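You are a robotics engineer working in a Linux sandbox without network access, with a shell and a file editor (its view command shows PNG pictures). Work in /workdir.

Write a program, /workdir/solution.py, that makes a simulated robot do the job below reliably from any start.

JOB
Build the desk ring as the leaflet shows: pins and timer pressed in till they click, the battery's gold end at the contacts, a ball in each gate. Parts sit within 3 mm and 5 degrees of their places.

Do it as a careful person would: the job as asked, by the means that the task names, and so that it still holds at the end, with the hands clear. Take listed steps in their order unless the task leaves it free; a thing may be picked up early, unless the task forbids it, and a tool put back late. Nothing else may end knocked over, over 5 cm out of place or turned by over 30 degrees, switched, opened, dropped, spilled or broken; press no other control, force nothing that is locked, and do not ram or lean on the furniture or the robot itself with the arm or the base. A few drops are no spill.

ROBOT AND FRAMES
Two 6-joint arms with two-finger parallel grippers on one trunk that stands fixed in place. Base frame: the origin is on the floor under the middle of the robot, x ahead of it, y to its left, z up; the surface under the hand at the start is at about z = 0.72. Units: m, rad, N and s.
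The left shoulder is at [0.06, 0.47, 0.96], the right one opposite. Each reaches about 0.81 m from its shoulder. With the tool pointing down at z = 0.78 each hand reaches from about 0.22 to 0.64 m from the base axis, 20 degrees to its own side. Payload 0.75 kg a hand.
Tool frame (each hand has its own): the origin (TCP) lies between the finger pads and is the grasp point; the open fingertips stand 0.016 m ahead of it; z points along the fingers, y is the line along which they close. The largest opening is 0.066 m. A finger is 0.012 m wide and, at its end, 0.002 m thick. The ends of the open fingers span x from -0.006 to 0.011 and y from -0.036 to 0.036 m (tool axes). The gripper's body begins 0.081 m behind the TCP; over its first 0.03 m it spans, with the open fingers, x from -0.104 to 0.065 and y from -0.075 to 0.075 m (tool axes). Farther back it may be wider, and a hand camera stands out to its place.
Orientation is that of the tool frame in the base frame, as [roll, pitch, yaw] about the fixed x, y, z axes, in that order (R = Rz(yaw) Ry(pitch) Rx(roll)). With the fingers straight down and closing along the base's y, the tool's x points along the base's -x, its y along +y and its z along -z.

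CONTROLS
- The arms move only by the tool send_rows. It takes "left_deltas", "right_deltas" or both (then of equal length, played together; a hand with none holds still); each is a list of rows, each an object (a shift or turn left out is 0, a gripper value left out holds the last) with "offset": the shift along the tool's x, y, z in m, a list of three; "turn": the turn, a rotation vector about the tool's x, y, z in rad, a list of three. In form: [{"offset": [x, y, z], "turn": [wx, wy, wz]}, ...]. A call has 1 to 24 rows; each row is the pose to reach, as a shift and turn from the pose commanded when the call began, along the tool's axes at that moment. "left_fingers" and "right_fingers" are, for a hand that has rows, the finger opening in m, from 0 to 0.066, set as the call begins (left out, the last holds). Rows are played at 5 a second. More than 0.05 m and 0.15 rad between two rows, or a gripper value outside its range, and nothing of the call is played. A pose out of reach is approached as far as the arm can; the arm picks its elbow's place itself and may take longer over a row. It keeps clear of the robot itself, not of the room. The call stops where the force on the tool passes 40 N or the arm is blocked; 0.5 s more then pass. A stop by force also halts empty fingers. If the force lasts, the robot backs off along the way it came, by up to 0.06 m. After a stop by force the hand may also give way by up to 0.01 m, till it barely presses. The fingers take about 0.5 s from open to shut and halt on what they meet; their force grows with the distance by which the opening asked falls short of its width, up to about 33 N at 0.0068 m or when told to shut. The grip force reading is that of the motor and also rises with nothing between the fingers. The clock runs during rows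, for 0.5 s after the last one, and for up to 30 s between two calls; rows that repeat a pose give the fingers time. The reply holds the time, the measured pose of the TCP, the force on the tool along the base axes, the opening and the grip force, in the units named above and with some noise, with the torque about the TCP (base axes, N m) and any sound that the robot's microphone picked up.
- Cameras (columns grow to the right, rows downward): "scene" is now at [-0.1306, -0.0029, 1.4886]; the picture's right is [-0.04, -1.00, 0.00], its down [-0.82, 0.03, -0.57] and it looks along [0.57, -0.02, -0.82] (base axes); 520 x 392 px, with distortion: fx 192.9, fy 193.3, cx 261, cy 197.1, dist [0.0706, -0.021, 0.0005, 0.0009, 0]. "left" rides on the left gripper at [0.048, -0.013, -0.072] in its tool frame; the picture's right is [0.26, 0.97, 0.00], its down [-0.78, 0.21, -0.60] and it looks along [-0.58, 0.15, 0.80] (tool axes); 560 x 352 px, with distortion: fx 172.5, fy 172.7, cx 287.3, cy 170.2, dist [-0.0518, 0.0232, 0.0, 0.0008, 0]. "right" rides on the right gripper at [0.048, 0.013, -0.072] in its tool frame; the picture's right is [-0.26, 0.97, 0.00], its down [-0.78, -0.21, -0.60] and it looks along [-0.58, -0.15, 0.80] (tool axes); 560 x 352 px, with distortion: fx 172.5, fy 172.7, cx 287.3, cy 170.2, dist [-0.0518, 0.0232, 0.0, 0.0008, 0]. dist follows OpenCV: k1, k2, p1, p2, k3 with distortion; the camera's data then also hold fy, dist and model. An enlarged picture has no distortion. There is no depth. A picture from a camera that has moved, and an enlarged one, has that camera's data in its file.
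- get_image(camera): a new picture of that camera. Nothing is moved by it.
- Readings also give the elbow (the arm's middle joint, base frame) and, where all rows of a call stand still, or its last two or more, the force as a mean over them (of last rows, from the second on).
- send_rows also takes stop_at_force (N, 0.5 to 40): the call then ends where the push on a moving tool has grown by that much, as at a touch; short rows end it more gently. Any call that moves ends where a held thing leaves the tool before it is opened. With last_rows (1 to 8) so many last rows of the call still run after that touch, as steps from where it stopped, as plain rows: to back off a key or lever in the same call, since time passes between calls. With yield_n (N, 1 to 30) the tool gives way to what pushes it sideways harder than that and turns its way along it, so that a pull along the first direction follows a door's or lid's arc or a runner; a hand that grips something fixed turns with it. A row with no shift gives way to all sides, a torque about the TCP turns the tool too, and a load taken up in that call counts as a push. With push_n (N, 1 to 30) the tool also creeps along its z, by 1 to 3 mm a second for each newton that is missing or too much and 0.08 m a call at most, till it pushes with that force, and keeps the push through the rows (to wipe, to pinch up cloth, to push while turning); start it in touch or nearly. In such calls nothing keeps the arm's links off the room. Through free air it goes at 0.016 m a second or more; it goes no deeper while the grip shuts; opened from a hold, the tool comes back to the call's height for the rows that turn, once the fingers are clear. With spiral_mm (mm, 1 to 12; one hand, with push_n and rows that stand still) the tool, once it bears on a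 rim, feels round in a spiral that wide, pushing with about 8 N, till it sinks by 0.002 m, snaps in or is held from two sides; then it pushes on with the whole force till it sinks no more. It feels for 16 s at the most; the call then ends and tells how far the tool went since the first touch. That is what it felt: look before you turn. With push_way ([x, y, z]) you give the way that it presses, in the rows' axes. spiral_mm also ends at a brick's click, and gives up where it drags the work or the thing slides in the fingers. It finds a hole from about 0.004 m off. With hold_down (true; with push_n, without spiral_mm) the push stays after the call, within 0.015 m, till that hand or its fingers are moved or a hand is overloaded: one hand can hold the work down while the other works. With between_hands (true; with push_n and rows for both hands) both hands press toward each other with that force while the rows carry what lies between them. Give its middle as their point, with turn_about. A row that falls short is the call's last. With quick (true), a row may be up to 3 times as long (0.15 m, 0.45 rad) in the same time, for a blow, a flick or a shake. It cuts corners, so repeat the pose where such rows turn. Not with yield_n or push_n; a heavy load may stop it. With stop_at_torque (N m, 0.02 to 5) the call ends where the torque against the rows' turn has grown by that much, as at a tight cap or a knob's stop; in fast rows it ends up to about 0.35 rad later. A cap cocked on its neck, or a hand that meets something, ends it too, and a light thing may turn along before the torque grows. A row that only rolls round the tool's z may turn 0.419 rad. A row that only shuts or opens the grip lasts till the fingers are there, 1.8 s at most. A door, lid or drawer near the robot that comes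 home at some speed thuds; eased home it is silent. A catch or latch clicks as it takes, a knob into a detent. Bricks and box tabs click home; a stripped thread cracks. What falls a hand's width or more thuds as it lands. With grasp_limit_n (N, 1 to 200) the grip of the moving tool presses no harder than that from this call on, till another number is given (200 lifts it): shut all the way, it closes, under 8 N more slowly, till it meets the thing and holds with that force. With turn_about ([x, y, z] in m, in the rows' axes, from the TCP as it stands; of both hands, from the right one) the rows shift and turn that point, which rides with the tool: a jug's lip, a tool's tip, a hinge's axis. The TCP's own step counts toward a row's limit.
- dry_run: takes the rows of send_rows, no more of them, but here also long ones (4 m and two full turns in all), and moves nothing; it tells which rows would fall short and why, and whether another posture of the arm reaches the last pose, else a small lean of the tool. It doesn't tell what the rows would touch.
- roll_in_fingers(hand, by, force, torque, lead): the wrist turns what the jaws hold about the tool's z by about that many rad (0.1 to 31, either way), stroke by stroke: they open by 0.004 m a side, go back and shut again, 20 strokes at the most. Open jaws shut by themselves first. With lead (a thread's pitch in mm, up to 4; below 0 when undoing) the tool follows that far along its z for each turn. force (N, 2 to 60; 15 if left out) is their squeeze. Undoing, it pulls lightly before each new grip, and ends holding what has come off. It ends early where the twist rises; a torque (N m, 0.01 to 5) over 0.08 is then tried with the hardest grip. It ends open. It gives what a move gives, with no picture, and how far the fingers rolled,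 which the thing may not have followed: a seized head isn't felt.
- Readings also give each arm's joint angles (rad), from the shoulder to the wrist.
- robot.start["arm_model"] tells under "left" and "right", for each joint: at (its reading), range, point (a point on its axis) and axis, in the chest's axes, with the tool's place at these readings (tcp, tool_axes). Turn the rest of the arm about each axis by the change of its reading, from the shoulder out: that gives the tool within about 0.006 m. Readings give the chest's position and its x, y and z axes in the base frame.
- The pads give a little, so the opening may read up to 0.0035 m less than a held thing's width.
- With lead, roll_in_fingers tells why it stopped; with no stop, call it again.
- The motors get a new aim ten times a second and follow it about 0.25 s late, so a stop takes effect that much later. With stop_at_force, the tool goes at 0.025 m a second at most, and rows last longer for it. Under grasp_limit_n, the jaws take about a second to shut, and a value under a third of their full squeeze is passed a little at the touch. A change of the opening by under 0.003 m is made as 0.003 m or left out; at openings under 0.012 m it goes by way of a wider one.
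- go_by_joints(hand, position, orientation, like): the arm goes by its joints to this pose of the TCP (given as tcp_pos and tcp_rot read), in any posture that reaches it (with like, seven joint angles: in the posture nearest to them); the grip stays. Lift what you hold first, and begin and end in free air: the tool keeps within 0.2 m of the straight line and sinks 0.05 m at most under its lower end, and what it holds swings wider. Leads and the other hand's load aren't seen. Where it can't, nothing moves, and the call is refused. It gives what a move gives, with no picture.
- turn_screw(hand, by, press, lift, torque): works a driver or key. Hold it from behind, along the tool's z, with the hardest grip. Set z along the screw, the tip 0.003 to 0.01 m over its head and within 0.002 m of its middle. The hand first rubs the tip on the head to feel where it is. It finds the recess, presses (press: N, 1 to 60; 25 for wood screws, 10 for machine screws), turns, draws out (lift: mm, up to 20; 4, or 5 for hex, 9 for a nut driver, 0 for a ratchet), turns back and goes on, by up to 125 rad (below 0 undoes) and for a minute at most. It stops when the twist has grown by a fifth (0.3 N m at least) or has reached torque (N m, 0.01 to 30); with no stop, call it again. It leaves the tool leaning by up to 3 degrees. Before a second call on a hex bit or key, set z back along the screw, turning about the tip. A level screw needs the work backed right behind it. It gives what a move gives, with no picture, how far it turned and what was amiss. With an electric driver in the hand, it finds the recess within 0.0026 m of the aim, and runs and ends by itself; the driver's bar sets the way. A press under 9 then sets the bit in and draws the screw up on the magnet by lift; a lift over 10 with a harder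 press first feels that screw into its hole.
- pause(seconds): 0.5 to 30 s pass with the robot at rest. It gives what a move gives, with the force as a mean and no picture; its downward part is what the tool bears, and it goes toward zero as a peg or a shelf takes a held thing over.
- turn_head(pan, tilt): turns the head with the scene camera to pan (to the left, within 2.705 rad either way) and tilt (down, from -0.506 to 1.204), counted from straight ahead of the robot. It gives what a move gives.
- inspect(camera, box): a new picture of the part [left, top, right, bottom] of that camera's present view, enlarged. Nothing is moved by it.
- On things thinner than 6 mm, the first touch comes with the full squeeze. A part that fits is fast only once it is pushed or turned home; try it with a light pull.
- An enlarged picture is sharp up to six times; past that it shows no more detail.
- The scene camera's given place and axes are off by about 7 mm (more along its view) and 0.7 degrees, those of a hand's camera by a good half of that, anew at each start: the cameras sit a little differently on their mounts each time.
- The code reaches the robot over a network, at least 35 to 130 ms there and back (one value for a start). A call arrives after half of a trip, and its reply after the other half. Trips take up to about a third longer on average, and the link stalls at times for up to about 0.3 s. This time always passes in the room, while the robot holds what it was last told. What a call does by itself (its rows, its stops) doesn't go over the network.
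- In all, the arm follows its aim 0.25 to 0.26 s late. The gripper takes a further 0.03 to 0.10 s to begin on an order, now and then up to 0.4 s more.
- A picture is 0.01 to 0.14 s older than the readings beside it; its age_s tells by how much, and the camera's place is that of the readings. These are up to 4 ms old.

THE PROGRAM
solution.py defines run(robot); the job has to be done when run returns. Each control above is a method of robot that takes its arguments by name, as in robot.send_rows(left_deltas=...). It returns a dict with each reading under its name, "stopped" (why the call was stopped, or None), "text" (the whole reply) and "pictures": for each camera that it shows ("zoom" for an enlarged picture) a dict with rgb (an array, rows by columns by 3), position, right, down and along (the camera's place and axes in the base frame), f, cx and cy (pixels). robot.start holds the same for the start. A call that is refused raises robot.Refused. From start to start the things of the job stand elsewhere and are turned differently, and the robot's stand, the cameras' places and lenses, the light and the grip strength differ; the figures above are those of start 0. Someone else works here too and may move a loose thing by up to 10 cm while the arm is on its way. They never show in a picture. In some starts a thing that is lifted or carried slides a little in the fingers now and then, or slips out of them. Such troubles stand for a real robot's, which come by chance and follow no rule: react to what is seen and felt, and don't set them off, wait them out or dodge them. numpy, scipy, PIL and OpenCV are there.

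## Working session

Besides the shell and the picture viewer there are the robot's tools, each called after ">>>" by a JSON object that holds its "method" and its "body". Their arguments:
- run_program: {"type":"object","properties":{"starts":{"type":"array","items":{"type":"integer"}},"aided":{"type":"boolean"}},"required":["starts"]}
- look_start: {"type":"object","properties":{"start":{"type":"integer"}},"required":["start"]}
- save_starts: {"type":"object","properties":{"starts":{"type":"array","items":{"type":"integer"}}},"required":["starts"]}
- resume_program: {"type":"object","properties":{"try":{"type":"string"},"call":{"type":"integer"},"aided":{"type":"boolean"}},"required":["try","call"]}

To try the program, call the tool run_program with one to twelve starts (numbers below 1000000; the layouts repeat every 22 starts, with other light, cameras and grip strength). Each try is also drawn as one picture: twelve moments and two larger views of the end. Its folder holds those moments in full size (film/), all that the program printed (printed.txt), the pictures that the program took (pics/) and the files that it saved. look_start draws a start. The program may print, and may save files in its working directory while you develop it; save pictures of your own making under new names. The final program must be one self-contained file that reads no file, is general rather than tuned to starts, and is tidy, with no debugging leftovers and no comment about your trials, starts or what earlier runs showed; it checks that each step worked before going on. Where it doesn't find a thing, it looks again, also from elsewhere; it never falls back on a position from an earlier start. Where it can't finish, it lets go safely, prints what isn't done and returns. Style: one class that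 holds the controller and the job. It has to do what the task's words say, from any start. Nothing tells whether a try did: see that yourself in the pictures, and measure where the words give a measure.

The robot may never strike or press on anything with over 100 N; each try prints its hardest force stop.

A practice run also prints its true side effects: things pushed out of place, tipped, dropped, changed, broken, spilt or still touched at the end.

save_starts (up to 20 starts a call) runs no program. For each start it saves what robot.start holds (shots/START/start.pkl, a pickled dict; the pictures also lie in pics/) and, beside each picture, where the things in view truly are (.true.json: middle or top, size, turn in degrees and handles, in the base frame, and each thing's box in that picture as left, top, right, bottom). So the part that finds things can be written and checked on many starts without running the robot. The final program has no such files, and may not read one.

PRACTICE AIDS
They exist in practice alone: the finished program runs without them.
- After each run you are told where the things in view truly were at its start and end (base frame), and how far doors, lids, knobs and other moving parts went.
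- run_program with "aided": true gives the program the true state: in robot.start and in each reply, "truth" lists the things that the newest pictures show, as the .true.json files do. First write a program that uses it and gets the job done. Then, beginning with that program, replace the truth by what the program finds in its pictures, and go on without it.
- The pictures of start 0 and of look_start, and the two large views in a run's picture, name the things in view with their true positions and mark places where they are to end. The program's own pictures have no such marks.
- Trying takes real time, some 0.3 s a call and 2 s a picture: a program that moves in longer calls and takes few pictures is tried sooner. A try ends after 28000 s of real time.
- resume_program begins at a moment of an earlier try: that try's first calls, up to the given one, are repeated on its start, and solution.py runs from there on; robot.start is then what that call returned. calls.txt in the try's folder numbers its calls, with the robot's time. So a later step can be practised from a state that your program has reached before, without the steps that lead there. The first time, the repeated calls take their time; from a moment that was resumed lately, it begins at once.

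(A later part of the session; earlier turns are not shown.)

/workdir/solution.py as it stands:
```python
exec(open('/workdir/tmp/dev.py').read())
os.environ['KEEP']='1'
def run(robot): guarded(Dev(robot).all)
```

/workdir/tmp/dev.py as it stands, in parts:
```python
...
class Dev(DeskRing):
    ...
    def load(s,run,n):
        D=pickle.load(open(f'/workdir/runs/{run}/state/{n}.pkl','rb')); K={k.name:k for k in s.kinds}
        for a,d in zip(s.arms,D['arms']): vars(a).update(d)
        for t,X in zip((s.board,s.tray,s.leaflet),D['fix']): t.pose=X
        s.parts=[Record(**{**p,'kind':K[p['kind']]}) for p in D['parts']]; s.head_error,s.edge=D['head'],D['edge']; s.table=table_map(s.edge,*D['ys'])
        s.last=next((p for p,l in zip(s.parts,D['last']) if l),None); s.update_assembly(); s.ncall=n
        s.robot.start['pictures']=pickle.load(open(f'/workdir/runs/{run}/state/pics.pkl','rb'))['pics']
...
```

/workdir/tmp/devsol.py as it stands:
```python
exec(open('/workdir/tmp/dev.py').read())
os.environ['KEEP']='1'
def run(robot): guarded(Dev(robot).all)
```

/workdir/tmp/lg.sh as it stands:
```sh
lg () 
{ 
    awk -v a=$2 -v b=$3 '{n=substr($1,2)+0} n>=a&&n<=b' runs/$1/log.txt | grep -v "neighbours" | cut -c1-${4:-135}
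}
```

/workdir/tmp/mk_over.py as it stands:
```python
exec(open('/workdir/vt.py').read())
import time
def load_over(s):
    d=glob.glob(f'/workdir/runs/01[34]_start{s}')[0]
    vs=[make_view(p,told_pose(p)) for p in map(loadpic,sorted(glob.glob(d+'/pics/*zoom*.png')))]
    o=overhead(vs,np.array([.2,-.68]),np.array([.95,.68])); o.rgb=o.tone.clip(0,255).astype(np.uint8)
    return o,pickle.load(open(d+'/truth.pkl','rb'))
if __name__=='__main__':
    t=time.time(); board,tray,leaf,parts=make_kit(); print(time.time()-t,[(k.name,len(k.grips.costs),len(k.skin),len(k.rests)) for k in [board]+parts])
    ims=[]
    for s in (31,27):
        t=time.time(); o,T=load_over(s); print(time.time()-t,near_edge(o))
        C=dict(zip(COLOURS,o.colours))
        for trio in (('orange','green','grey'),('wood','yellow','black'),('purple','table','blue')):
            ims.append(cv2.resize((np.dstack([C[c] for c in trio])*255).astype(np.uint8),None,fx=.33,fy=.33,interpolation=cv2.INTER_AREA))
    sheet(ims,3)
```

```bash
cd /workdir; cat vt.py | head -70; cat tmp/t_find.py | head -60; ls runs
```

```text
"dev tools: load sources, pictures; overlay; fit model parameters"
import glob, json, os, sys, pickle
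from PIL import Image
_src=''.join(open(_f).read() for _f in sorted(glob.glob('/workdir/src/[a-y]_*.py')))
open('/workdir/tmp/all.py','w').write(_src); exec(compile(_src,'/workdir/tmp/all.py','exec'))
np.set_printoptions(precision=4,suppress=True,linewidth=170)
def loadpic(f):
    p=json.load(open(f[:-4]+'.json')); p['rgb']=np.array(Image.open(f).convert('RGB')); return p
def overlay(view,items,scale=2,crop=None,gain=1.0):
    im=np.clip(255*(view.rgb/255.)**(1/gain),0,255).astype(np.uint8)
    im=cv2.resize(im,None,fx=scale,fy=scale,interpolation=cv2.INTER_CUBIC)
    pts=[]
    for k,(shape,pose) in enumerate(items):
        ch,con=outline(view,shape,pose,1500)
        if len(ch)==0: continue
        px=(pixels_of(view,apply(pose,shape.points[ch]))+.5)*scale-.5; pts.append(px)
        for p in px: cv2.circle(im,(int(p[0]*16),int(p[1]*16)),12,[(0,255,255),(255,0,255),(255,255,0),(0,0,255)][k%4],-1,cv2.LINE_AA,4)
    if crop and pts:
        c=(pts[0].min(0)+pts[0].max(0))/2; H,W=im.shape[:2]
        x=int(np.clip(c[0]-crop[0]/2,0,max(0,W-crop[0]))); y=int(np.clip(c[1]-crop[1]/2,0,max(0,H-crop[1])))
        im=im[y:y+crop[1],x:x+crop[0]]
    return im
def sheet(ims,cols,out='/workdir/tmp/m.png',labels=None):
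    h=max(i.shape[0] for i in ims); w=max(i.shape[1] for i in ims)
    M=np.zeros((h*((len(ims)+cols-1)//cols),w*cols,3),np.uint8)
    for k,i in enumerate(ims):
        i=np.ascontiguousarray(i)
        if labels: cv2.putText(i,str(labels[k]),(3,14),0,0.45,(255,0,0),1,cv2.LINE_AA)
        M[k//cols*h:k//cols*h+i.shape[0],k%cols*w:k%cols*w+i.shape[1]]=i
    Image.fromarray(M).save(out)
def fitparams(build,P,free,views,poses,widths=(4,3,2,1.5,1,1),spacing=1.0,sig=3.0,psd=None):
    P=dict(P); P0=dict(P); poses=list(poses); pri=list(poses); n=len(free)
    for width in widths:
        S=make_shape(build(P),spacing)
        dC=[]
        for k in free:
            Q=dict(P); Q[k]+=0.01; dC.append((np.vstack([s[0] for s in build(Q)])*MM-S.corners)/0.01)
        N=n+6*len(views); H=np.eye(N)*1e-3; g=np.zeros(N); rs=[]
        H[:n,:n]=np.eye(n)/sig**2; g[:n]=[(P0[k]-P[k])/sig**2 for k in free]
        for j,(v,X) in enumerate(zip(views,poses)):
            if psd is not None:
                i=slice(n+6*j,n+6*j+6); W=np.diag(1/np.array(psd)**2); H[i,i]+=W; g[i]+=W@difference(pri[j],X)
            ch=outline(v,S,X,1500)[0]; pts=apply(X,S.points[ch])
            at,ac=project_edges(v,S,X,ch); off,w=match_edges(v,at,ac,width)
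            sl=np.stack([np.einsum('ij,ij->i',pixels_of(v,pts+1e-5*a)-at,ac) for a in np.eye(3)],1)/1e-5
            J=np.zeros((len(ch),N)); J[:,n+6*j:n+6*j+6]=np.c_[sl,np.cross(pts-X[:3,3],sl)]
            e=S.edges[ch]; a=e[:,0].astype(int); b=e[:,1].astype(int); t=e[:,2:3]
            for k in range(n): J[:,k]=np.einsum('ij,ij->i',(dC[k][a]*(1-t)+dC[k][b]*t)@X[:3,:3].T,sl)
            tr=w/(1+(off/(.7*width))**2)**2/(0.5*width)**2
            H+=J.T@(J*tr[:,None]); g+=J.T@(tr*off); rs.append(round(float((np.minimum(w*2,1)*np.exp(-.5*(off/.9)**2)).mean()),2))
        d=np.linalg.solve(H,g)
        for k in range(n): P[free[k]]+=d[k]
        poses=[displaced(X,d[n+6*j:n+6*j+6]) for j,X in enumerate(poses)]
    sd=np.sqrt(np.diag(np.linalg.inv(H)))
    print(rs,' '.join(f"{k}={P[k]:.2f}({sd[i]:.2f})" for i,k in enumerate(free)))
    return P,poses
def toolpose(r,h): return frame(Rotation.from_euler('xyz',r[h+'_tcp_rot']).as_matrix(),r[h+'_tcp_pos'])
def plot(series,title='',size=(400,260),line=False):
    im=np.full((size[1],size[0],3),255,np.uint8)
    X=np.concatenate([np.asarray(s[0],float) for s in series]); Y=np.concatenate([np.asarray(s[1],float) for s in series])
    lo=np.array([X.min(),Y.min()]); sp=np.maximum(np.array([X.max(),Y.max()])-lo,1e-9)
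    px=lambda x,y:(int(40+(x-lo[0])/sp[0]*(size[0]-50)),int(size[1]-20-(y-lo[1])/sp[1]*(size[1]-35)))
    for k in(0,1):
        st=10**np.floor(np.log10(sp[k]/3)); st*=[1,2,5][int(sp[k]/st>8)+int(sp[k]/st>16)]
        for t in np.arange(np.ceil(lo[k]/st),(lo[k]+sp[k])/st)*st:
            a,b=(px(t,lo[1]),px(t,lo[1]+sp[1])) if k==0 else (px(lo[0],t),px(lo[0]+sp[0],t))
            cv2.line(im,a,b,(220,220,220)); cv2.putText(im,f'{t:g}',(a[0]-8,a[1]+14) if k==0 else (0,a[1]+3),0,.33,(0,0,0),1,cv2.LINE_AA)
    for (x,y),c in zip(series,itertools.cycle([(0,0,255),(255,0,0),(0,150,0),(200,0,200),(0,170,170),(200,130,0)])):
        P=[px(a,b) for a,b in zip(x,y)]
        for p in P: cv2.circle(im,p,2,c,-1)
__name__='x'
exec(open('/workdir/tmp/mk_over.py').read())
board,tray,leaf,parts=make_kit()
NAME={'coil block':'coil block','gate block':'gate block','grey curve':'grey ring curve','green curve':'green ring curve','pin':'ring pin','timer':'lap timer','battery':'battery pack','ball':'runner ball'}
for s in map(int,sys.argv[1:]):
    o,T=load_over(s); t0=time.time(); free=o.shown.copy(); things=[]; out=f'{s}:'
    X=find_fixture(o,board,free,rise=.015,lean=.012)
    tb=[t for t in T if t['name']=='ring board'][0]; B=shift(tb['centre'])@about('z',tb['yaw']*DEG)
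    g=fit([o],board.shape,X,[.01,.01,.012,.012,.012,.1],(2,1.5,1,1)); out+=f' b{merit(o,board,g):.2f}'
    o.pose=B@inverse(g.pose)@o.pose; things.append(Record(kind=board,pose=B))
    edge=near_edge(o,B); out+=f' e{B[0,3]-edge:.3f}'
    free&=on_plane(o,np.indices(o.size).T,TABLE)[:,0].reshape(free.shape)>edge
    things.append(Record(kind=tray,pose=find_fixture(o,tray,free)))
    X=find_leaflet(o,leaf,B); out+=f' l{fit([o],leaf.shape,X,[1e-4]*6,(1,)).quality:.2f}'
    heights=ground_of(np.full(MAP_SIZE,TABLE,np.float32),things)[0]
    things.append(Record(kind=leaf,pose=X)); free&=~cover(o,apply(X,leaf.shape.triangles),6)
    for th in things[:2]:
        free&=~cover(o,apply(th.pose,th.kind.shape.triangles[th.kind.shape.colours!=th.kind.colour]))
    for kind in [parts[k] for k in (3,0,1,6,5,2,4,7)]:
        out+=f' |{kind.name[:3]}'
        for f in find_parts(o,kind,len(kind.seats),things,free,heights):
            c=apply(f.pose,kind.shape.middle); d=min([np.linalg.norm(c[:2]-t['centre'][:2]) for t in T if t['name']==NAME[kind.name]]+[9])
            out+=f' {f.merit*100:.0f}'+('' if d<.007 else f'({d*1e3:.0f})' if d<.03 else '(-)')
            things.append(Record(kind=kind,pose=f.pose)); free&=~cover(o,apply(f.pose,kind.shape.triangles))
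    print(out,f'{time.time()-t0:.0f}s',flush=True)
    o.hiding=[(things[1].kind.shape,things[1].pose)]
    Image.fromarray(overlay(o,[(t.kind.shape,t.pose) for t in things],1)).save(f'tmp/det{s}.png')
    pickle.dump(dict(things=[(t.kind.name,t.pose) for t in things],edge=edge,cam=o.pose),open(f'tmp/det{s}.pkl','wb'))
015_start5
016_start5
017_start0
017_start15
017_start5
018_start15
018_start27
018_start37
018_start49
018_start5
018_start59
019_start5
020_start5
021_start22
021_start23
021_start24
021_start25
021_start26
022_start25
022_start36
024_start22
024_start23
024_start24
024_start31
024_start33
```

```bash
cd /workdir; cp tmp/devsol.py solution.py; df -h /workdir | tail -1
```

```text
/dev/vda        252G  4.3G   77G   6% /
```

>>> {"method": "run_program", "body": {"starts": [22,23,24,31,33], "aided": true}}

```text
start 22: the program ran to its end; ended at 774 s after 453 calls; force stops 1, the hardest at 40 N; side effects: none; picture: runs/025_start22/film.png
truly, at the start (base frame, m): ring board middle [0.513, -0.058, 0.732], turned -88.0 degrees; coil block middle [0.663, -0.323, 0.743], turned -24.0 degrees; gate block middle [0.507, -0.302, 0.735], turned -94.0 degrees; coil block middle [0.492, -0.413, 0.743], turned -90.0 degrees; gate block middle [0.652, -0.475, 0.735], turned 59.0 degrees; grey ring curve middle [0.354, 0.29, 0.734], turned 103.0 degrees; green ring curve middle [0.479, 0.17, 0.734], turned -97.0 degrees; grey ring curve middle [0.705, 0.232, 0.734], turned 6.0 degrees; green ring curve middle [0.541, 0.366, 0.734], turned 66.0 degrees; runner ball middle [0.308, -0.24, 0.728], turned 101.0 degrees; runner ball middle [0.332, -0.289, 0.728], turned 8.0 degrees; battery pack middle [0.576, 0.151, 0.729],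 turned -41.0 degrees; ring pin middle [0.416, -0.233, 0.74], turned -89.0 degrees; ring pin middle [0.581, -0.296, 0.728], turned -145.0 degrees; ring pin middle [0.418, -0.329, 0.74], turned -89.0 degrees; ring pin middle [0.419, -0.377, 0.74], turned -89.0 degrees
truly, at the end (base frame, m): ring board middle [0.413, -0.064, 0.732], turned -91.0 degrees; coil block middle [0.316, -0.063, 0.757], turned -90.0 degrees; gate block middle [0.414, 0.033, 0.748], turned 0.0 degrees; coil block middle [0.51, -0.065, 0.757], turned 89.0 degrees; gate block middle [0.411, -0.161, 0.749], turned 179.0 degrees; grey ring curve middle [0.333, 0.018, 0.748], turned 45.0 degrees; green ring curve middle [0.331, -0.143, 0.748], turned 135.0 degrees; grey ring curve middle [0.492, -0.145, 0.748], turned -136.0 degrees; green ring curve middle [0.494, 0.016, 0.748], turned -46.0 degrees; runner ball middle [0.411, -0.161, 0.76], turned 154.0 degrees; runner ball middle [0.414, 0.033, 0.76], turned 98.0 degrees; battery pack middle [0.378, -0.063, 0.743], turned -91.0 degrees; ring pin middle [0.512, -0.165, 0.742], turned 15.0 degrees; ring pin middle [0.311, -0.163, 0.742], turned 155.0 degrees; ring pin middle [0.313, 0.038, 0.742], turned -123.0 degrees; lap timer middle [0.445, -0.064, 0.748], turned -91.0 degrees
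262 Looking again: the fingers did not close on what they were to take.
412 Looking again: a ball is not where it was.
The desk ring is built.
calls 453 cpu 128 MB 505 undone []

start 23: the program ran to its end; ended at 1179 s after 680 calls; force stops 1, the hardest at 40 N; side effects: none; picture: runs/025_start23/film.png
truly, at the start (base frame, m): ring board middle [0.556, 0.105, 0.732], turned -83.0 degrees; coil block middle [0.66, -0.148, 0.743], turned -28.0 degrees; gate block middle [0.577, -0.123, 0.735], turned -81.0 degrees; coil block middle [0.69, -0.323, 0.743], turned -55.0 degrees; gate block middle [0.585, -0.272, 0.735], turned 146.0 degrees; grey ring curve middle [0.443, 0.363, 0.734], turned 90.0 degrees; green ring curve middle [0.546, 0.324, 0.734], turned -98.0 degrees; grey ring curve middle [0.654, 0.325, 0.734], turned 85.0 degrees; green ring curve middle [0.613, 0.526, 0.734], turned -108.0 degrees; runner ball middle [0.414, -0.1, 0.747], turned -89.0 degrees; runner ball middle [0.408, -0.173, 0.748], turned -28.0 degrees; battery pack middle [0.386, 0.547, 0.729], turned 108.0 degrees; ring pin middle [0.52, -0.095, 0.728], turned -97.0 degrees; ring pin middle [0.516, -0.162, 0.728], turned 131.0 degrees; ring pin middle [0.466, -0.171, 0.74], turned -89.0 degrees; ring pin middle [0.581, -0.348, 0.728], turned -94.0 degrees
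truly, at the end (base frame, m): ring board middle [0.456, 0.11, 0.732], turned -89.0 degrees; coil block middle [0.359, 0.109, 0.757], turned -89.0 degrees; gate block middle [0.455, 0.208, 0.748], turned 1.0 degrees; coil block middle [0.553, 0.112, 0.757], turned -89.0 degrees; gate block middle [0.457, 0.013, 0.749], turned -178.0 degrees; grey ring curve middle [0.537, 0.031, 0.748], turned -134.0 degrees; green ring curve middle [0.376, 0.028, 0.748], turned 135.0 degrees; grey ring curve middle [0.375, 0.19, 0.748], turned 46.0 degrees; green ring curve middle [0.535, 0.193, 0.748], turned -44.0 degrees; runner ball middle [0.415, -0.101, 0.747], turned -89.0 degrees; runner ball middle [0.408, -0.174, 0.748], turned -28.0 degrees; battery pack middle [0.386, 0.547, 0.729], turned 108.0 degrees; ring pin middle [0.376, -0.125, 0.733], turned 125.0 degrees; ring pin middle [0.357, 0.008, 0.749], turned 104.0 degrees; lap timer middle [0.413, -0.303, 0.735], turned 157.0 degrees
73 Looking again: the left arm was stopped in row 6 (left hand): the held thing left the tool; the commanded pose is now the measured one.
74 Looking again: the coil block has slipped out.
111 Looking again: something is in the way of the right hand.
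165 Looking again: the right arm was stopped in row 5 (right hand): the held thing left the tool; the commanded pose is now the measured one.
166 Looking again: the gate block has slipped out.
388 Looking again: a pin is not where it was.
459 Looking again: a pin is not where it was.
475 Looking again: a pin is not where it was.
492 Looking again: a pin is not where it was.
526 Looking again: a pin is not where it was.
542 Looking again: a pin is not where it was.
567 Looking again: a pin is not where it was.
584 Looking again: a pin is not where it was.
620 Looking again: a pin is not where it was.
637 Looking again: a pin is not where it was.
654 Looking again: a pin is not where it was.
679 Looking again: a pin is not where it was.
Not done: pin, timer, battery, ball.
calls 680 cpu 324 MB 561 undone ['pin', 'timer', 'battery', 'ball']

start 24: the program ran to its end; ended at 1092 s after 614 calls; force stops 0; side effects: none; picture: runs/025_start24/film.png
truly, at the start (base frame, m): ring board middle [0.571, 0.113, 0.732], turned -84.0 degrees; coil block middle [0.658, -0.129, 0.743], turned -78.0 degrees; gate block middle [0.589, -0.332, 0.735], turned 153.0 degrees; coil block middle [0.711, -0.238, 0.743], turned -49.0 degrees; gate block middle [0.588, -0.161, 0.735], turned -95.0 degrees; grey ring curve middle [0.395, 0.384, 0.734], turned 56.0 degrees; green ring curve middle [0.556, 0.35, 0.734], turned 113.0 degrees; grey ring curve middle [0.761, 0.387, 0.734], turned -35.0 degrees; green ring curve middle [0.615, 0.543, 0.734], turned -164.0 degrees; runner ball middle [0.364, -0.065, 0.728], turned 61.0 degrees; runner ball middle [0.37, -0.196, 0.728], turned -152.0 degrees; battery pack middle [0.376, 0.1, 0.729], turned 107.0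 degrees; ring pin middle [0.397, 0.031, 0.728], turned 127.0 degrees; ring pin middle [0.478, -0.147, 0.74], turned -92.0 degrees; ring pin middle [0.476, -0.195, 0.74], turned -92.0 degrees; ring pin middle [0.597, -0.261, 0.728], turned -79.0 degrees
truly, at the end (base frame, m): ring board middle [0.455, 0.118, 0.732], turned -89.0 degrees; coil block middle [0.552, 0.119, 0.757], turned -90.0 degrees; gate block middle [0.456, 0.021, 0.749], turned -180.0 degrees; coil block middle [0.358, 0.116, 0.757], turned -90.0 degrees; gate block middle [0.454, 0.215, 0.748], turned -179.0 degrees; grey ring curve middle [0.536, 0.038, 0.748], turned -134.0 degrees; green ring curve middle [0.535, 0.2, 0.748], turned -45.0 degrees; grey ring curve middle [0.374, 0.197, 0.748], turned 46.0 degrees; green ring curve middle [0.375, 0.036, 0.748], turned 136.0 degrees; runner ball middle [0.454, 0.215, 0.76], turned 16.0 degrees; battery pack middle [0.422, 0.117, 0.743], turned -90.0 degrees; ring pin middle [0.554, 0.22, 0.742], turned 88.0 degrees; ring pin middle [0.356, 0.016, 0.742], turned 105.0 degrees; ring pin middle [0.353, 0.217, 0.742], turned 76.0 degrees; lap timer middle [0.487, 0.118, 0.749], turned -90.0 degrees
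83 Looking again: a coil block is not where it was.
335 Looking again: the pin has not found its hole.
441 Looking again: a timer is not where it was.
456 Looking again: a timer is not where it was.
The desk ring is built.
calls 614 cpu 204 MB 553 undone []

start 31: the program ran to its end; ended at 376 s after 225 calls; force stops 0; side effects: none; picture: runs/025_start31/film.png
truly, at the start (base frame, m): ring board middle [0.559, 0.0, 0.732], turned -93.0 degrees; coil block middle [0.761, -0.286, 0.743], turned -7.0 degrees; gate block middle [0.655, -0.339, 0.735], turned 121.0 degrees; coil block middle [0.569, -0.408, 0.743], turned 96.0 degrees; gate block middle [0.628, -0.218, 0.735], turned -174.0 degrees; grey ring curve middle [0.401, 0.218, 0.734], turned -155.0 degrees; green ring curve middle [0.546, 0.25, 0.734], turned -95.0 degrees; grey ring curve middle [0.662, 0.226, 0.734], turned 89.0 degrees; green ring curve middle [0.671, 0.376, 0.734], turned 178.0 degrees; runner ball middle [0.369, -0.185, 0.728], turned -162.0 degrees; runner ball middle [0.357, -0.266, 0.728], turned 156.0 degrees; battery pack middle [0.387, 0.022, 0.729], turned 162.0 degrees; ring pin middle [0.521, -0.202, 0.728], turned -77.0 degrees; ring pin middle [0.47, -0.233, 0.74], turned -90.0 degrees; ring pin middle [0.537, -0.287, 0.728], turned -18.0 degrees; ring pin middle [0.47, -0.329, 0.74], turned -90.0 degrees
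truly, at the end (base frame, m): ring board middle [0.457, 0.01, 0.732], turned -90.0 degrees; coil block middle [0.36, 0.01, 0.757], turned 91.0 degrees; gate block middle [0.457, 0.107, 0.749], turned -2.0 degrees; coil block middle [0.554, 0.01, 0.757], turned 90.0 degrees; gate block middle [0.457, -0.087, 0.749], turned -180.0 degrees; grey ring curve middle [0.376, 0.091, 0.748], turned 45.0 degrees; green ring curve middle [0.546, 0.25, 0.734], turned -95.0 degrees; grey ring curve middle [0.662, 0.226, 0.734], turned 89.0 degrees; green ring curve middle [0.671, 0.376, 0.734], turned 178.0 degrees; runner ball middle [0.369, -0.185, 0.728], turned -162.0 degrees; runner ball middle [0.357, -0.266, 0.728], turned 156.0 degrees; battery pack middle [0.383, 0.317, 0.729], turned 59.0 degrees; ring pin middle [0.521, -0.202, 0.728], turned -77.0 degrees; ring pin middle [0.47, -0.233, 0.74], turned -90.0 degrees; ring pin middle [0.537, -0.287, 0.728], turned -18.0 degrees; ring pin middle [0.47, -0.329, 0.74], turned -90.0 degrees
168 Looking again: no hand can get a grey curve to its place.
181 Looking again: no hand can get a grey curve to its place.
192 Looking again: no hand can get a grey curve to its place.
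203 Looking again: no hand can get a grey curve to its place.
214 Looking again: no hand can get a grey curve to its place.
225 Looking again: no hand can get a grey curve to its place.
Not done: grey curve, green curve, pin, timer, battery, ball.
calls 225 cpu 89 MB 505 undone ['grey curve', 'green curve', 'pin', 'timer', 'battery', 'ball']

start 33: the program ran to its end; ended at 973 s after 535 calls; force stops 1, the hardest at 40 N; side effects: none; picture: runs/025_start33/film.png
truly, at the start (base frame, m): ring board middle [0.536, 0.108, 0.732], turned -89.0 degrees; coil block middle [0.676, -0.092, 0.743], turned -98.0 degrees; gate block middle [0.581, -0.147, 0.735], turned 57.0 degrees; coil block middle [0.66, -0.246, 0.743], turned 61.0 degrees; gate block middle [0.57, -0.263, 0.735], turned -165.0 degrees; grey ring curve middle [0.43, 0.323, 0.734], turned -90.0 degrees; green ring curve middle [0.543, 0.346, 0.734], turned -94.0 degrees; grey ring curve middle [0.653, 0.341, 0.734], turned 81.0 degrees; green ring curve middle [0.685, 0.523, 0.734], turned -23.0 degrees; runner ball middle [0.403, -0.155, 0.748], turned -46.0 degrees; runner ball middle [0.356, -0.198, 0.728], turned -126.0 degrees; battery pack middle [0.569, 0.473, 0.729], turned 75.0 degrees; ring pin middle [0.497, -0.03, 0.728], turned 106.0 degrees; ring pin middle [0.47, -0.133, 0.74], turned -90.0 degrees; ring pin middle [0.47, -0.181, 0.74], turned -90.0 degrees; ring pin middle [0.53, -0.363, 0.728], turned 16.0 degrees
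truly, at the end (base frame, m): ring board middle [0.455, 0.126, 0.732], turned -90.0 degrees; coil block middle [0.358, 0.125, 0.757], turned 90.0 degrees; gate block middle [0.454, 0.224, 0.749], turned -180.0 degrees; coil block middle [0.552, 0.127, 0.757], turned -90.0 degrees; gate block middle [0.456, 0.029, 0.749], turned -180.0 degrees; grey ring curve middle [0.536, 0.046, 0.748], turned -134.0 degrees; green ring curve middle [0.535, 0.208, 0.748], turned -45.0 degrees; grey ring curve middle [0.374, 0.206, 0.748], turned 45.0 degrees; green ring curve middle [0.375, 0.045, 0.748], turned 136.0 degrees; runner ball middle [0.454, 0.223, 0.76], turned -84.0 degrees; runner ball middle [0.456, 0.029, 0.76], turned -170.0 degrees; battery pack middle [0.422, 0.125, 0.743], turned -90.0 degrees; ring pin middle [0.555, 0.228, 0.742], turned -54.0 degrees; ring pin middle [0.354, 0.226, 0.742], turned 103.0 degrees; lap timer middle [0.487, 0.127, 0.749], turned -89.0 degrees
122 Looking again: a gate block is not where it was.
The desk ring is built.
calls 535 cpu 169 MB 560 undone []
```

```bash
cd /workdir; . tmp/lg.sh; grep -v "neighbours" runs/025_start23/log.txt | awk '{n=substr($1,2)+0} n>=300&&n<=480' | grep -v "travel\|line take\|let_go" | cut -c1-175
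```

```text
[306 109s]   fit#81 > pin q0.64 n121 [-0.1 -0.   3.4][-1.7  0.7  0. ]
[306 109s]   fit#82 fixture board q0.60 n842 [-1.5  0.6 -0.3][-0.1 -0.  -0.2]
[307 109s]   line approach [-0.2 -0.  -1.6][ 0.2  0.1 -0.1] F [1.6 1.4 1.7] w14.5 
[308 109s]   line insert [ 0.1 -0.2  0.5][-0.1 -0.1  0. ] F [-4.3 -6.2  3.8] w14.5 None
[310 109s]   fit#83 > pin q0.71 n112 [0.2 0.1 0. ][ 1.6 -1.5  0.1]
[310 110s]   fit#84 fixture board q0.51 n532 [ 0.2 -0.6 -0.8][ 0.  -0.1 -0.2]
[310 110s] PUT pin seat held [0.4 0.2 9.3][ 1.5 -1.5  0.2]
[314 110s]   fit#85 > pin q0.65 n148 [-0.1  0.4 -1.1][-0.2 -0.3 -2.3]
[314 111s]   fit#86 fixture board q0.67 n611 [-0.1  0.7 -0.8][ 0.2 -0.2  0. ]
[314 111s] PUT pin seat 3 [0.4 0.  9.7][ 1.  -1.7 -2.1]
[314 116s] LEG pin right cost 11.0 from [ 580.7 -361.   728. ] tilt 0 w 15.6 hold [-12.    0.   24.5] skew [0. 0. 0.] to [ 469.2 -143.2  748. ]
[317 117s]   fit#87 > pin q0.66 n199 [-1.3  1.8  2.4][-0.7 -1.  -0. ]
[317 117s]   fit#88 > pin q0.45 n150 [-1.1  1.9  0.4][-1.6  0.3 -0.2]
[318 117s]   line approach [ 0.1  0.3 -1.2][-0.1  0.1  0. ] F [-5.1 -2.   2.2] w29.5 
[323 118s]   fit#89 > pin q0.65 n129 [ 0.6 -0.4  1.4][-0.  -0.1 -0.1]
[323 118s]   fit#90 fixture tray q0.77 n418 [0.4 0.2 0. ][-0.1 -0.   0. ]
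[324 118s]   line approach [ 0.2 -0.9  0.2][-0.   0.   0.1] F [-3.3 -3.1  2.2] w14.5 
[325 118s]   line put [1.4 0.1 1. ][ 0.3 -0.4  0. ] F [ 2.6  2.2 11.6] w14.5 [-0.  -0.  -1.5]
[329 118s]   fit#91 > pin q0.71 n204 [2.1 2.5 1.3][-0.5 -1.   0. ]
[329 119s]   fit#92 > pin q0.54 n157 [ 2.3  2.6 -0.3][0.7 1.3 0.3]
[329 119s] PUT pin seat None [-102.  -148.6    8.8][-45.1 -79.2  -0.4]
[329 125s] LEG pin right cost 9.3 from [ 471.6 -140.5  749.6] tilt 39 w 15.6 hold [-9.5  0.  35.8] skew [0. 0. 0.] to [559.4  16.3 732.1]
[332 125s]   fit#96 > pin q0.70 n189 [ 0.  -0.2  0. ][-0.5  1.  -0. ]
[332 126s]   fit#97 > pin q0.29 n187 [ 0.4 -0.3 -0.2][0.8 0.6 0.1]
[333 126s]   line approach [ 0.7  0.2 -0.4][ 0.1  0.2 -0.1] F [-2.4 -2.9  1.9] w29.5 
[338 126s]   fit#101 > pin q0.79 n146 [-0.2 -0.5  0.5][-0.1  0.4 -0. ]
[338 127s]   fit#102 fixture board q0.71 n900 [ 0.8  1.  -1.2][-0.2 -0.3  0.1]
[339 127s]   line approach [-2.1 -1.  -3.7][-0.4  0.3  0. ] F [-4.7 -4.5  2.3] w14.5 
[340 127s]   line insert [0.6 1.2 5.3][ 0.3 -0.1  0.1] F [-4.6 -4.2  4.7] w14.7 None
[341 127s]   !! send_rows True the right : [-0.0001, 0.0017, -0.0063] / stopped in row 2 (right hand): SANK; CM
[343 127s]   fit#103 > pin q0.75 n87 [-0.9 -3.1  0.6][-14.7   3.8  -0.2]
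[343 128s]   fit#104 fixture board q0.59 n279 [-0.2  0.3 -0.4][-0.2 -0.1 -0.2]
[343 128s] PUT pin seat held [0.3 1.5 7.2][-13.3   2.9  -0.3]
[347 128s]   fit#105 > pin q0.69 n142 [-0.3 -0.7  0.6][ 5.2 -1.2  6.3]
[347 128s]   fit#106 fixture board q0.65 n750 [-0.5  0.3 -1.3][-0.2 -0.4  0.1]
[347 128s] PUT pin seat 0 [0.4 0.4 8.2][-8.   1.4  5.9]
[347 134s] LEG pin right cost 9.7 from [ 506.6 -144.3  728. ] tilt 0 w 15.6 hold [-12.    0.   24.5] skew [0. 0. 0.] to [ 469.2 -113.2  748. ]
[352 135s]   fit#107 > pin q0.63 n202 [-1.1  0.3  1.4][-0.3  1.1 -0.1]
[352 135s]   fit#108 > pin q0.44 n156 [-1.3  0.3 -0.1][ 0.7  0.9 -0.1]
[353 135s]   line approach [0.2 0.2 0.3][ 0.2 -0.4 -0.1] F [-2.5 -1.1  1. ] w29.5 
[359 136s]   fit#111 > pin q0.66 n127 [ 0.3 -0.2  0.4][0.1 0.  0. ]
[359 136s]   fit#112 fixture tray q0.79 n354 [0.9 1.4 0. ][-0.1  0.  -0.2]
[360 136s]   line approach [-0.  -1.  -1.3][-0.   0.2  0. ] F [ 0.  -0.9  0.4] w14.5 
[361 136s]   line put [ 0.1 -0.8  1. ][-0.1  0.   0. ] F [ 0.5 -1.5  8.9] w14.5 [-0.  -0.  -1.5]
[365 136s]   fit#113 > pin q0.70 n201 [-0.1 -0.7  0.8][ 0.1 -1.3  0.2]
[365 137s]   fit#114 > pin q0.50 n166 [ 0.1 -0.7 -0.5][0.8 1.2 0.4]
[365 137s] PUT pin seat None [-103.8 -122.2    8.4][-44.7 -79.3  -0.9]
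[365 143s] LEG pin left cost 7.5 from [ 470.2 -112.6  749.2] tilt 46 w 15.6 hold [ 8.5  0.  33. ] skew [0. 0. 0.] to [357.2 217.3 732.1]
[371 143s]   fit#118 > pin q0.78 n167 [ 5.1  0.3 -1.3][-0.3  0.9  0.5]
[371 144s]   fit#119 > pin q0.39 n185 [ 5.7 -0.2 -1.2][-0.4 -1.1  0.6]
[371 150s] LEG pin right cost 9.5 from [ 475.4 -112.1  747.7] tilt 0 w 15.6 hold [-12.    0.   28.5] skew [0. 0. 0.] to [394.2 -83.2 728. ]
[376 151s]   fit#123 > pin q0.73 n201 [-4.7 -0.3  1.3][ 0.3 -0.8 -0.5]
[376 151s]   fit#124 > pin q0.54 n154 [-4.5 -0.1 -0.1][ 0.6  0.9 -0.4]
[377 151s]   line approach [ 1.1 -0.6  0.2][ 0.2  0.1 -0.1] F [-3.5 -3.2  2.5] w29.5 
[382 152s]   fit#128 > pin q0.63 n134 [-1.1  0.6  0. ][-0.  -0.1 -0.1]
[382 152s]   fit#129 fixture tray q0.88 n132 [ 0.1  0.1 -0.1][-0. -0. -0.]
[383 152s]   line approach [-1.  -0.2  3.2][-0.1  0.  -0. ] F [-5.2 -6.6  6.8] w14.5 
[384 152s]   line put [ 0.7 -0.1  2.9][ 0.2 -0.1 -0.1] F [-0.4  0.2  8.1] w14.7 [-0.  -0.  -1.5]
[388 152s]   fit#130 > pin q0.04 n139 [5.7 9.1 0.1][-0.  -0.1  0.5]
[388 153s]   fit#131 > pin q0.05 n137 [-11.7  -6.5   0.1][-0.1 -0.1  1.1]
[388 153s] TROUBLE a pin is not where it was 
[400 156s] SURVEY edge 0.347 board [458.5 117.6] -90 missing [] [('batt', 388, 552, 720), ('time', 418, -291, 726), ('pin', 360, 17, 734), ('pin', 519, -105, 728), ('pin', 560
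[400 162s] LEG pin left cost 8.7 from [ 366.4 -122.1  728. ] tilt 30 w 15.6 hold [-10.4   0.   34.5] skew [0. 0. 0.] to [357.2 217.3 732.1]
[404 162s]   fit#132 > pin q0.70 n166 [ 3.4 -1.3 -0.4][-1.1 -1.6 -0.2]
[404 162s]   fit#133 > pin q0.32 n192 [ 3.6 -1.5 -0.8][ 1.4  0.4 -0.2]
[405 163s]   line approach [-0.5 -0.4 -1. ][ 0.2  0.  -0.1] F [-2.2  4.5  2.4] w29.0 
[410 163s]   fit#137 > pin q0.69 n127 [ 0.2  0.8 -0.3][-0.5  0.6 -0. ]
[410 163s]   fit#138 fixture board q0.78 n900 [ 2.6 -2.8  2.6][-0.5 -0.6  0.7]
[411 163s]   line approach [-1.   0.7 -0.5][ 0.1  0.1 -0.3] F [-2.   0.3  1.6] w14.5 
[412 163s]   line insert [-0.6 -0.2  3.4][-0.1  0.1 -0.3] F [-4.9  5.7  8.2] w14.5 None
[413 163s]   !! send_rows True the left : [-0.0005, 0.0003, -0.0071] / stopped in row 2 (left hand): SANK; CM
[415 164s]   fit#139 > pin q0.70 n105 [-0.1 -0.1  0.3][-2.3  0.6 -0.1]
[415 164s]   fit#140 fixture board q0.51 n207 [-1.5 -0.3  0.4][-0.  -0.2 -0.4]
[415 164s] PUT pin seat held [-0.7 -0.2  5. ][-3.2 -0.2  0.2]
[419 164s]   fit#141 > pin q0.77 n125 [ 0.4 -2.3  0.3][ 2.2 -0.5 -3.5]
[419 165s]   fit#142 fixture board q0.75 n885 [1.  0.1 2.4][-0.5 -0.7  0.5]
[419 165s] PUT pin seat 2 [-0.5 -1.6  4.8][-0.5  0.1 -3.8]
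[419 171s] LEG pin right cost 13.0 from [ 519.2 -105.4  728. ] tilt 15 w 32.7 hold [ 3.1 11.6 16.4] skew [0. 0. 0.] to [440.  -91.4 748. ]
[424 171s]   fit#143 > pin q0.71 n166 [-0.7 -0.7  0.5][-1.2 -0.1 -0.1]
[424 172s]   fit#144 > pin q0.34 n169 [-0.2 -1.2 -0.9][-0.1 -0.3  0.5]
[425 172s]   line approach [-2.7  0.3  0.2][0.4 0.6 0.1] F [-3.9 -3.1  1.7] w47.0 
[426 172s]   line approach [-2.6 -2.2 -3.8][-0.1  0.7  0.1] F [-0.6 -0.5 -1.9] w47.0 
[427 172s]   line approach [-2.   1.6  0.7][0.5 0.3 0.1] F [-3.6 -1.9  0.8] w47.0 
[432 172s]   fit#146 > pin q0.80 n126 [ 0.1 -0.1  0.3][ 0.6  4.1 -0.6]
[432 172s]   fit#147 fixture tray q0.78 n409 [0.1 0.3 0.4][-0.2  0.   0. ]
[433 172s]   line approach [-4.  -0.2  0.5][0.5 0.4 0.1] F [1.4 0.9 1. ] w32.0 
[434 172s]   line put [-4.1 -0.6  0.5][0.1 0.6 0.1] F [-4.  -3.3  6.9] w32.0 [-0.  -0.  -1.5]
[438 173s]   fit#148 > pin q0.72 n164 [-4.  -0.5  0.1][-1.2 -0.2  0.3]
[438 173s]   fit#149 > pin q0.31 n162 [-3.9 -0.6 -0.3][-1.7 -0.1 -1.1]
[438 174s] PUT pin seat None [ 73.5 -86.9   7.6][-91.2  -1.3  -0.8]
[438 179s] LEG pin left cost 8.1 from [436.1 -91.6 748.5] tilt 31 w 15.6 hold [-10.4   0.   34.5] skew [0. 0. 0.] to [559.5 216.8 732.1]
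[443 179s]   fit#152 > pin q0.70 n166 [ 3.9 -1.3 -0.5][-0.3 -0.3  0.6]
[443 180s]   fit#153 > pin q0.30 n189 [ 3.8 -1.6 -0.5][ 0.6 -0.2  0.2]
[443 186s] LEG pin right cost 10.1 from [440.2 -92.9 748. ] tilt 2 w 15.6 hold [-12.    0.   28.5] skew [0. 0. 0.] to [ 394.2 -128.2  728. ]
[447 186s]   fit#156 > pin q0.65 n203 [-3.6  1.   1. ][ 0.1  0.5 -0.5]
[447 187s]   fit#157 > pin q0.47 n156 [-3.4  0.8 -0.5][ 0.3 -0.3 -0.2]
[448 187s]   line approach [0.6 0.4 0.3][-0.  -0.  -0.1] F [ 0.1 -0.7  1.9] w30.0 
[453 187s]   fit#160 > pin q0.62 n138 [ 0.2 -0.2  0. ][ 0.2  0.3 -0.1]
[453 188s]   fit#161 fixture tray q0.74 n230 [-0.4  0.1  0.2][-0.1 -0.1 -0.2]
[454 188s]   line approach [-1.  -0.5  3.3][ 0.1  0.2 -0.4] F [-1.7 -2.   5.6] w14.5 
[455 188s]   line put [-1.7  0.2  1.1][-0.   0.1  0. ] F [-3.2 -1.   7.9] w14.5 [-0.  -0.  -1.5]
[459 188s]   fit#162 > pin q0.38 n188 [-3.   1.6  0.1][-1.  -1.6  2.2]
[459 189s]   fit#163 > pin q0.36 n151 [-2.1  0.5  0. ][-0.2 -0.5  1. ]
[459 189s] TROUBLE a pin is not where it was 
[471 196s] SURVEY edge 0.347 board [461.  114.3] -89 missing [] [('batt', 388, 552, 720), ('time', 418, -291, 726), ('pin', 363, 12, 734), ('pin', 564, 14, 732), ('ball', 413,
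[471 201s] LEG pin left cost 4.3 from [ 380.  -116.2  706.8] tilt 37 w 15.6 hold [ 4.6  0.  39.6] skew [0. 0. 0.] to [559.5 216.8 732.1]
[475 201s]   fit#164 > pin q0.28 n138 [ 3.1 -0.4 -0.1][-0.2 -1.1  5.7]
[475 201s] TROUBLE a pin is not where it was 
```

```bash
cd /workdir; . tmp/lg.sh; lg 025_start23 60 112 200 | cut -c1-330; echo ...;  lg 025_start23 156 182 260; python - <<'E'
import pickle
s=pickle.load(open('/workdir/shots/0/start.pkl','rb'))
for j in s['arm_model']['right']['joints'] if 'joints' in s['arm_model']['right'] else s['arm_model']['right']: print(j.get('range') if isinstance(j,dict) else j)
E
```

```text
[60 56s]   line put [-1.   0.5 -0. ][ 0.1 -0.1  0.2] F [2.2 0.6 6.7] w53.2 [-0.  -0.  -1.5]
[62 56s]   line let_go [-2.4 -1.6 -4.9][-0.3  0.2  0.4] F [-0.3 -0.9 -2.8] w65.3 
[64 57s]   fit#8 > coil block q0.63 n336 [-1.3  1.  -1.2][-0.3 -0.9  0.4]
[64 57s]   fit#9 fixture board q0.78 n623 [-0.   0.1 -0.4][-0.2 -0.2 -0.1]
[64 57s] PUT coil block seat None [ 31.8 -83.1  -0.8][-0.5 -0.6 74.8]
[64 57s] LEG coil block left cost 1.0 from [393.3  32.9 733.2] tilt 16 w 36.0 hold [ 3.2  0.  22.1] skew [0. 0. 0.] to [555.2 117.7 734. ]
[66 57s]   travel right [ 300. -600. 1030.] [-2.9  1.2 -5.4][ 0.3  1.  -0.2]
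[68 57s]   travel left [389.9  33.6 815.2] [-0.8 -0.6 -0.2][-0.1 -0.   0.3]
[70 57s]   fit#10 > coil block q0.71 n327 [ 2.4 -2.2 -0.9][ 0.1 -0.2  0.3]
[71 57s]   line approach [-0.  -0.2 -0.5][ 0.   0.2 -0. ] F [-2.7  3.4  1.3] w50.0 
[73 58s]   !! send_rows True stopped in row 6 (left hand): the held thing left the tool; CM
[73 58s] TROUBLE the left arm was stopped in row 6 (left hand): the held thing left the tool; the commanded pose is now the measured one 
[74 58s] TROUBLE the coil block has slipped out 
[77 58s]   travel left [ 300.  600. 1030.] [ 1.2  1.1 -6.7][-0.4  1.1 -0.1]
[88 62s] SURVEY edge 0.347 board [458.2 116.9] -89 missing [] [('gree', 610, 533, 720), ('gree', 542, 331, 720), ('coil', 663, -142, 720), ('gate', 580, -117, 720), ('gate', 584, -266, 720), ('batt', 
[89 62s]   travel left [390.3  26.4 841.1] [0.7 1.  2. ][ 0.  -0.4 -0.3]
[91 62s]   fit#12 > coil block q0.73 n438 [ 1.  -0.8 -1.2][ 0.3 -0.4 -0.2]
[91 62s]   fit#13 fixture board q0.73 n816 [ 1.4 -1.3 -0.7][ 0.1 -0.1  0.2]
[91 63s] PUT coil block seat None [ 28.7 -88.7  -0.2][-0.  -0.4 84.6]
[91 63s] LEG coil block left cost 1.5 from [391.4  25.7 733.8] tilt 15 w 36.0 hold [-3.2  0.  22.1] skew [0. 0. 0.] to [556.6 116.9 734. ]
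[92 63s]   travel left [388.1  25.7 815.9] [-1.5  2.9 -4.6][0.6 0.4 0. ]
[94 63s]   fit#14 > coil block q0.71 n450 [ 0.5 -0.3 -1.1][0.2 0.3 0.3]
[95 63s]   line approach [ 1.4 -0.7  0.6][ 0.2 -0.2 -0.1] F [-1.7  2.8  1. ] w49.8 
[97 63s]   line take [-0.7  0.5 -8.8][0.5 0.3 0. ] F [-0.3  0.2 -3.7] w35.5 
[98 63s]   travel left [556.6 120.1 816.1] [ 0.5  0.1 -2.3][ 0.4 -0.2  0.1]
[100 64s]   fit#16 > coil block q0.77 n449 [ 0.3  1.3 -0. ][0.5 0.6 0.3]
[100 64s]   fit#17 fixture board q0.76 n808 [-0.2  1.2 -0.9][-0.  -0.2  0.1]
[101 64s]   line approach [-0.6  0.5 -2.9][0.2 0.1 0.1] F [ 2.1  0.2 -0.2] w35.5 
[102 64s]   line insert [ 0.5 -0.3 -0.5][0.  0.1 0. ] F [ 0.  -0.3 13.6] w35.5 [-0. -0. -5.]
[104 64s]   line let_go [-0.8  1.7 -3.4][ 0.3  0.1 -0.4] F [-0.3 -0.5 -2.7] w50.5 
[106 64s]   fit#18 > coil block q0.73 n450 [-0.  -0.5 -0.8][ 0.6 -0.4 -0.1]
[106 64s]   fit#19 fixture board q0.75 n627 [-0.3  0.2 -0.9][-0.1 -0.2 -0.1]
[106 64s] PUT coil block seat 0 [ 0.4 -0.6 -0.2][ 0.7 -0.2 -0.1]
[106 68s] LEG coil block right cost 7.2 from [ 662.8 -142.2  719.9] tilt 30 w 53.3 hold [  0.  -19.2  39.5] skew [0. 0. 0.] to [380.  30. 734.]
[107 68s]   travel left [ 300.  600. 1030.] [-0.2  0.5 -4.4][-0.6  0.9 -0.3]
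[108 68s]   travel right [ 654.  -159.3  819.5] [-3.   1.2 -9.5][ 0.1  0.5 -0.1]
[110 68s]   fit#20 > coil block q0.60 n337 [-1.9 -0.7  0.7][-0.4 -0.9 -0.3]
[111 69s]   line approach [-3.6  1.2 -8. ][ 0.1  1.  -0.2] F [-6.5 -3.   1.9] w65.3 
[111 69s] TROUBLE something is in the way of the right hand 
[112 69s]   line travel [ -3.9   0.3 -11. ][-0.2  1.1 -0.3] F [-0.6 -0.6 -2.1] w65.3 
...
[157 79s]   fit#32 > coil block q0.76 n438 [-0.1  0.1 -1. ][0.3 0.1 0. ]
[157 79s]   fit#33 fixture board q0.75 n760 [ 0.2 -0.1 -0.8][ 0.  -0.1  0.1]
[157 79s] PUT coil block seat 1 [-0.3  0.4 -0. ][ 0.3  0.2 -0.1]
[157 79s] LEG gate block right cost 1.7 from [ 584.3 -266.4  720. ] tilt 22 w 41.8 hold [ 4.8  0.  29. ] skew [0. 0. 0.] to [460.   17.2 734. ]
[159 79s]   travel left [ 300.  600. 1030.] [-0.6 -1.2 -4.4][-0.5  1.   0.1]
[160 79s]   travel right [ 580.3 -263.7  809.1] [-4.5  3.  -1.1][-0.   0.1  0. ]
[162 80s]   fit#34 > gate block q0.65 n409 [ 1.2 -0.4  1.6][-0.2 -0.2 -0.3]
[163 80s]   line approach [0.3 1.1 0.4][-0.1  0.1  0.1] F [-4.2 -2.9  1.3] w56.3 
[165 80s]   !! send_rows True stopped in row 5 (right hand): the held thing left the tool; CM
[165 80s] TROUBLE the right arm was stopped in row 5 (right hand): the held thing left the tool; the commanded pose is now the measured one 
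[166 80s] TROUBLE the gate block has slipped out 
[168 80s]   travel right [ 300. -600. 1030.] [ 1.3 -0.4 -6.1][0.7 1.1 0.2]
[179 85s] SURVEY edge 0.347 board [458.7 114.2] -89 missing [] [('gree', 610, 533, 720), ('gree', 542, 331, 720), ('gate', 578, -117, 720), ('batt', 388, 552, 720), ('time', 418, -291, 726), ('grey', 451, 369, 720), ('grey', 662, 331, 720), ('pin', 508, -144, 
[179 85s] LEG gate block right cost 2.3 from [ 573.7 -261.4  720. ] tilt 23 w 41.8 hold [-4.8  0.  29. ] skew [0. 0. 0.] to [460.   17.2 734. ]
[180 85s]   travel right [ 569.4 -259.5  809. ] [-0.  -1.2 -3.7][-0.   0.2 -0.1]
[182 85s]   fit#36 > gate block q0.62 n435 [-3.1 -0.6  1.6][-0.2  0.3 -0.3]
at
range
point
axis
slides
tcp
tool_axes
```

```bash
cd /workdir; python - <<'E'
import pickle
s=pickle.load(open('/workdir/shots/0/start.pkl','rb'))
print(s['arm_model']['right']['range'])
E
. tmp/lg.sh; lg 025_start22 252 264 150; echo ...; lg 025_start22 398 414 150; grep -n "True" runs/025_start22/log.txt runs/025_start33/log.txt runs/025_start23/log.txt | grep -v "SANK\|cam " | cut -c1-250
```

```text
[[-3.05433, 3.05433], [-1.81514, 1.22173], [0.0, 0.0], [0.03491, 3.10669], [-3.05433, 3.05433], [-1.8326, 2.19911], [-3.05433, 3.05433]]
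[253 76s]   line let_go [-1.4 -0.8 -1. ][-0.3  0.1 -0.1] F [ 1.2 -0.7 -2.1] w29.5 
[255 77s]   fit#79 > pin q0.72 n148 [ 0.2 -0.2 -0.4][-0.1 -0.3 -0.9]
[255 77s]   fit#80 fixture board q0.75 n436 [ 0.  -0.2  0.3][-0.2  0.  -0. ]
[255 77s] PUT pin seat 3 [-0.4 -0.2  9.8][-0.1 -0.4 -1.2]
[255 83s] LEG pin right cost 8.3 from [ 573.8 -295.6  728. ] tilt 0 w 15.6 hold [-12.    0.   24.5] skew [0. 0. 0.] to [ 425.8 -244.2  747.9]
[256 83s]   travel right [ 593.5 -281.   800. ] [-0.8  0.9 -0.6][-0.3 -0.  -0. ]
[258 83s]   fit#81 > pin q0.69 n200 [-0.4  1.7  0.7][-0.2  1.1 -1.1]
[258 84s]   fit#82 > pin q0.47 n159 [-0.3  1.2 -0.5][-0.5  1.6 -1.2]
[259 84s]   line approach [-0.9  0.4 -1.7][-0.1  0.1  0.1] F [-5.3 -2.   2. ] w29.5 
[262 84s]   line let_go [-0.5 -0.3 -2.4][-0.1  0.3  0.1] F [-0.3 -0.7 -1.1] w29.9 
[262 84s] TROUBLE the fingers did not close on what they were to take 
[263 84s]   travel right [ 300. -600. 1030.] [-1.8  0.2 -4.3][0.5 0.9 0.2]
...
[398 116s]   travel right [ 418.9 -152.2  836.7] [-2.5 -0.2 -0.9][-0.   0.1  0.2]
[400 116s]   fit#120 > ball q0.93 n18 [ 0.1 -0.7  1. ][ 0.8  0.  -0. ]
[400 117s]   fit#121 fixture board q0.66 n646 [-1.2  1.2  0.1][ 0.1 -0.  -0.2]
[401 117s]   line approach [-2.9 -0.2 -1.8][-0.   0.1  0. ] F [-1.2 -0.8  1.2] w14.0 
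[402 117s]   line insert [-0.8  0.   1.3][-0.1  0.   0.1] F [-2.3 -1.7  0.8] w14.0 None
[404 117s]   line let_go [ 0.3 -0.3 -3.6][-0.3  0.2 -0.1] F [ 0.5 -0.8 -2.7] w21.2 
[406 117s]   fit#122 > ball q0.89 n25 [-0.2 -1.1 -0.8][-0.   0.1  0. ]
[406 118s]   fit#123 fixture board q0.61 n731 [-0.1 -0.3  0.1][ 0.2 -0.1 -0. ]
[406 118s] PUT ball seat 1 [-0.1 -0.8 -0.6][-0.2  0.2  0.1]
[407 119s]   travel right [ 339.  -278.2  796.5] [-0.7 -0.1 -1.3][-0.2 -0.1  0.3]
[409 119s]   fit#124 > ball q0.97 n30 [-1.9  0.4 -0.1][-0.1 -0.  -0.2]
[409 119s] PUT ball seat None [ -80.1 -128.9  -34. ][ -66.6   17.3 -161. ]
[409 119s] LEG ball right cost 8.2 from [ 337.1 -277.8  727.9] tilt 10 w 16.0 hold [ 0.  0. 13.] skew [0. 0. 0.] to [419.3  45.  763.9]
[410 119s]   travel right [ 334.9 -277.7  800.7] [ 0.4  0.1 -1.1][-0.3  0.   0. ]
[412 119s]   fit#126 > ball q0.80 n22 [ 0.5  0.6 -0.2][ 0.   0.  -0.1]
[412 119s] TROUBLE a ball is not where it was 
[414 119s]   travel right [ 300. -600. 1030.] [ 1.2  1.7 -4.7][0.3 1.  0.3]
runs/025_start22/log.txt:321:[366 112s]   !! send_rows True stopped in row 2 (right hand): the force on the tool passed its limit at 40 N (the readings are from after the stop); CM
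runs/025_start33/log.txt:315:[366 138s]   !! send_rows True stopped in row 2 (right hand): the force on the tool passed its limit at 40 N (the readings are from after the stop); CM
runs/025_start23/log.txt:44:[73 58s]   !! send_rows True stopped in row 6 (left hand): the held thing left the tool; CM
runs/025_start23/log.txt:115:[165 80s]   !! send_rows True stopped in row 5 (right hand): the held thing left the tool; CM
runs/025_start23/log.txt:163:[226 91s]   !! send_rows True stopped in row 2 (left hand): the force on the tool passed its limit at 40 N (the readings are from after the stop); CM
```

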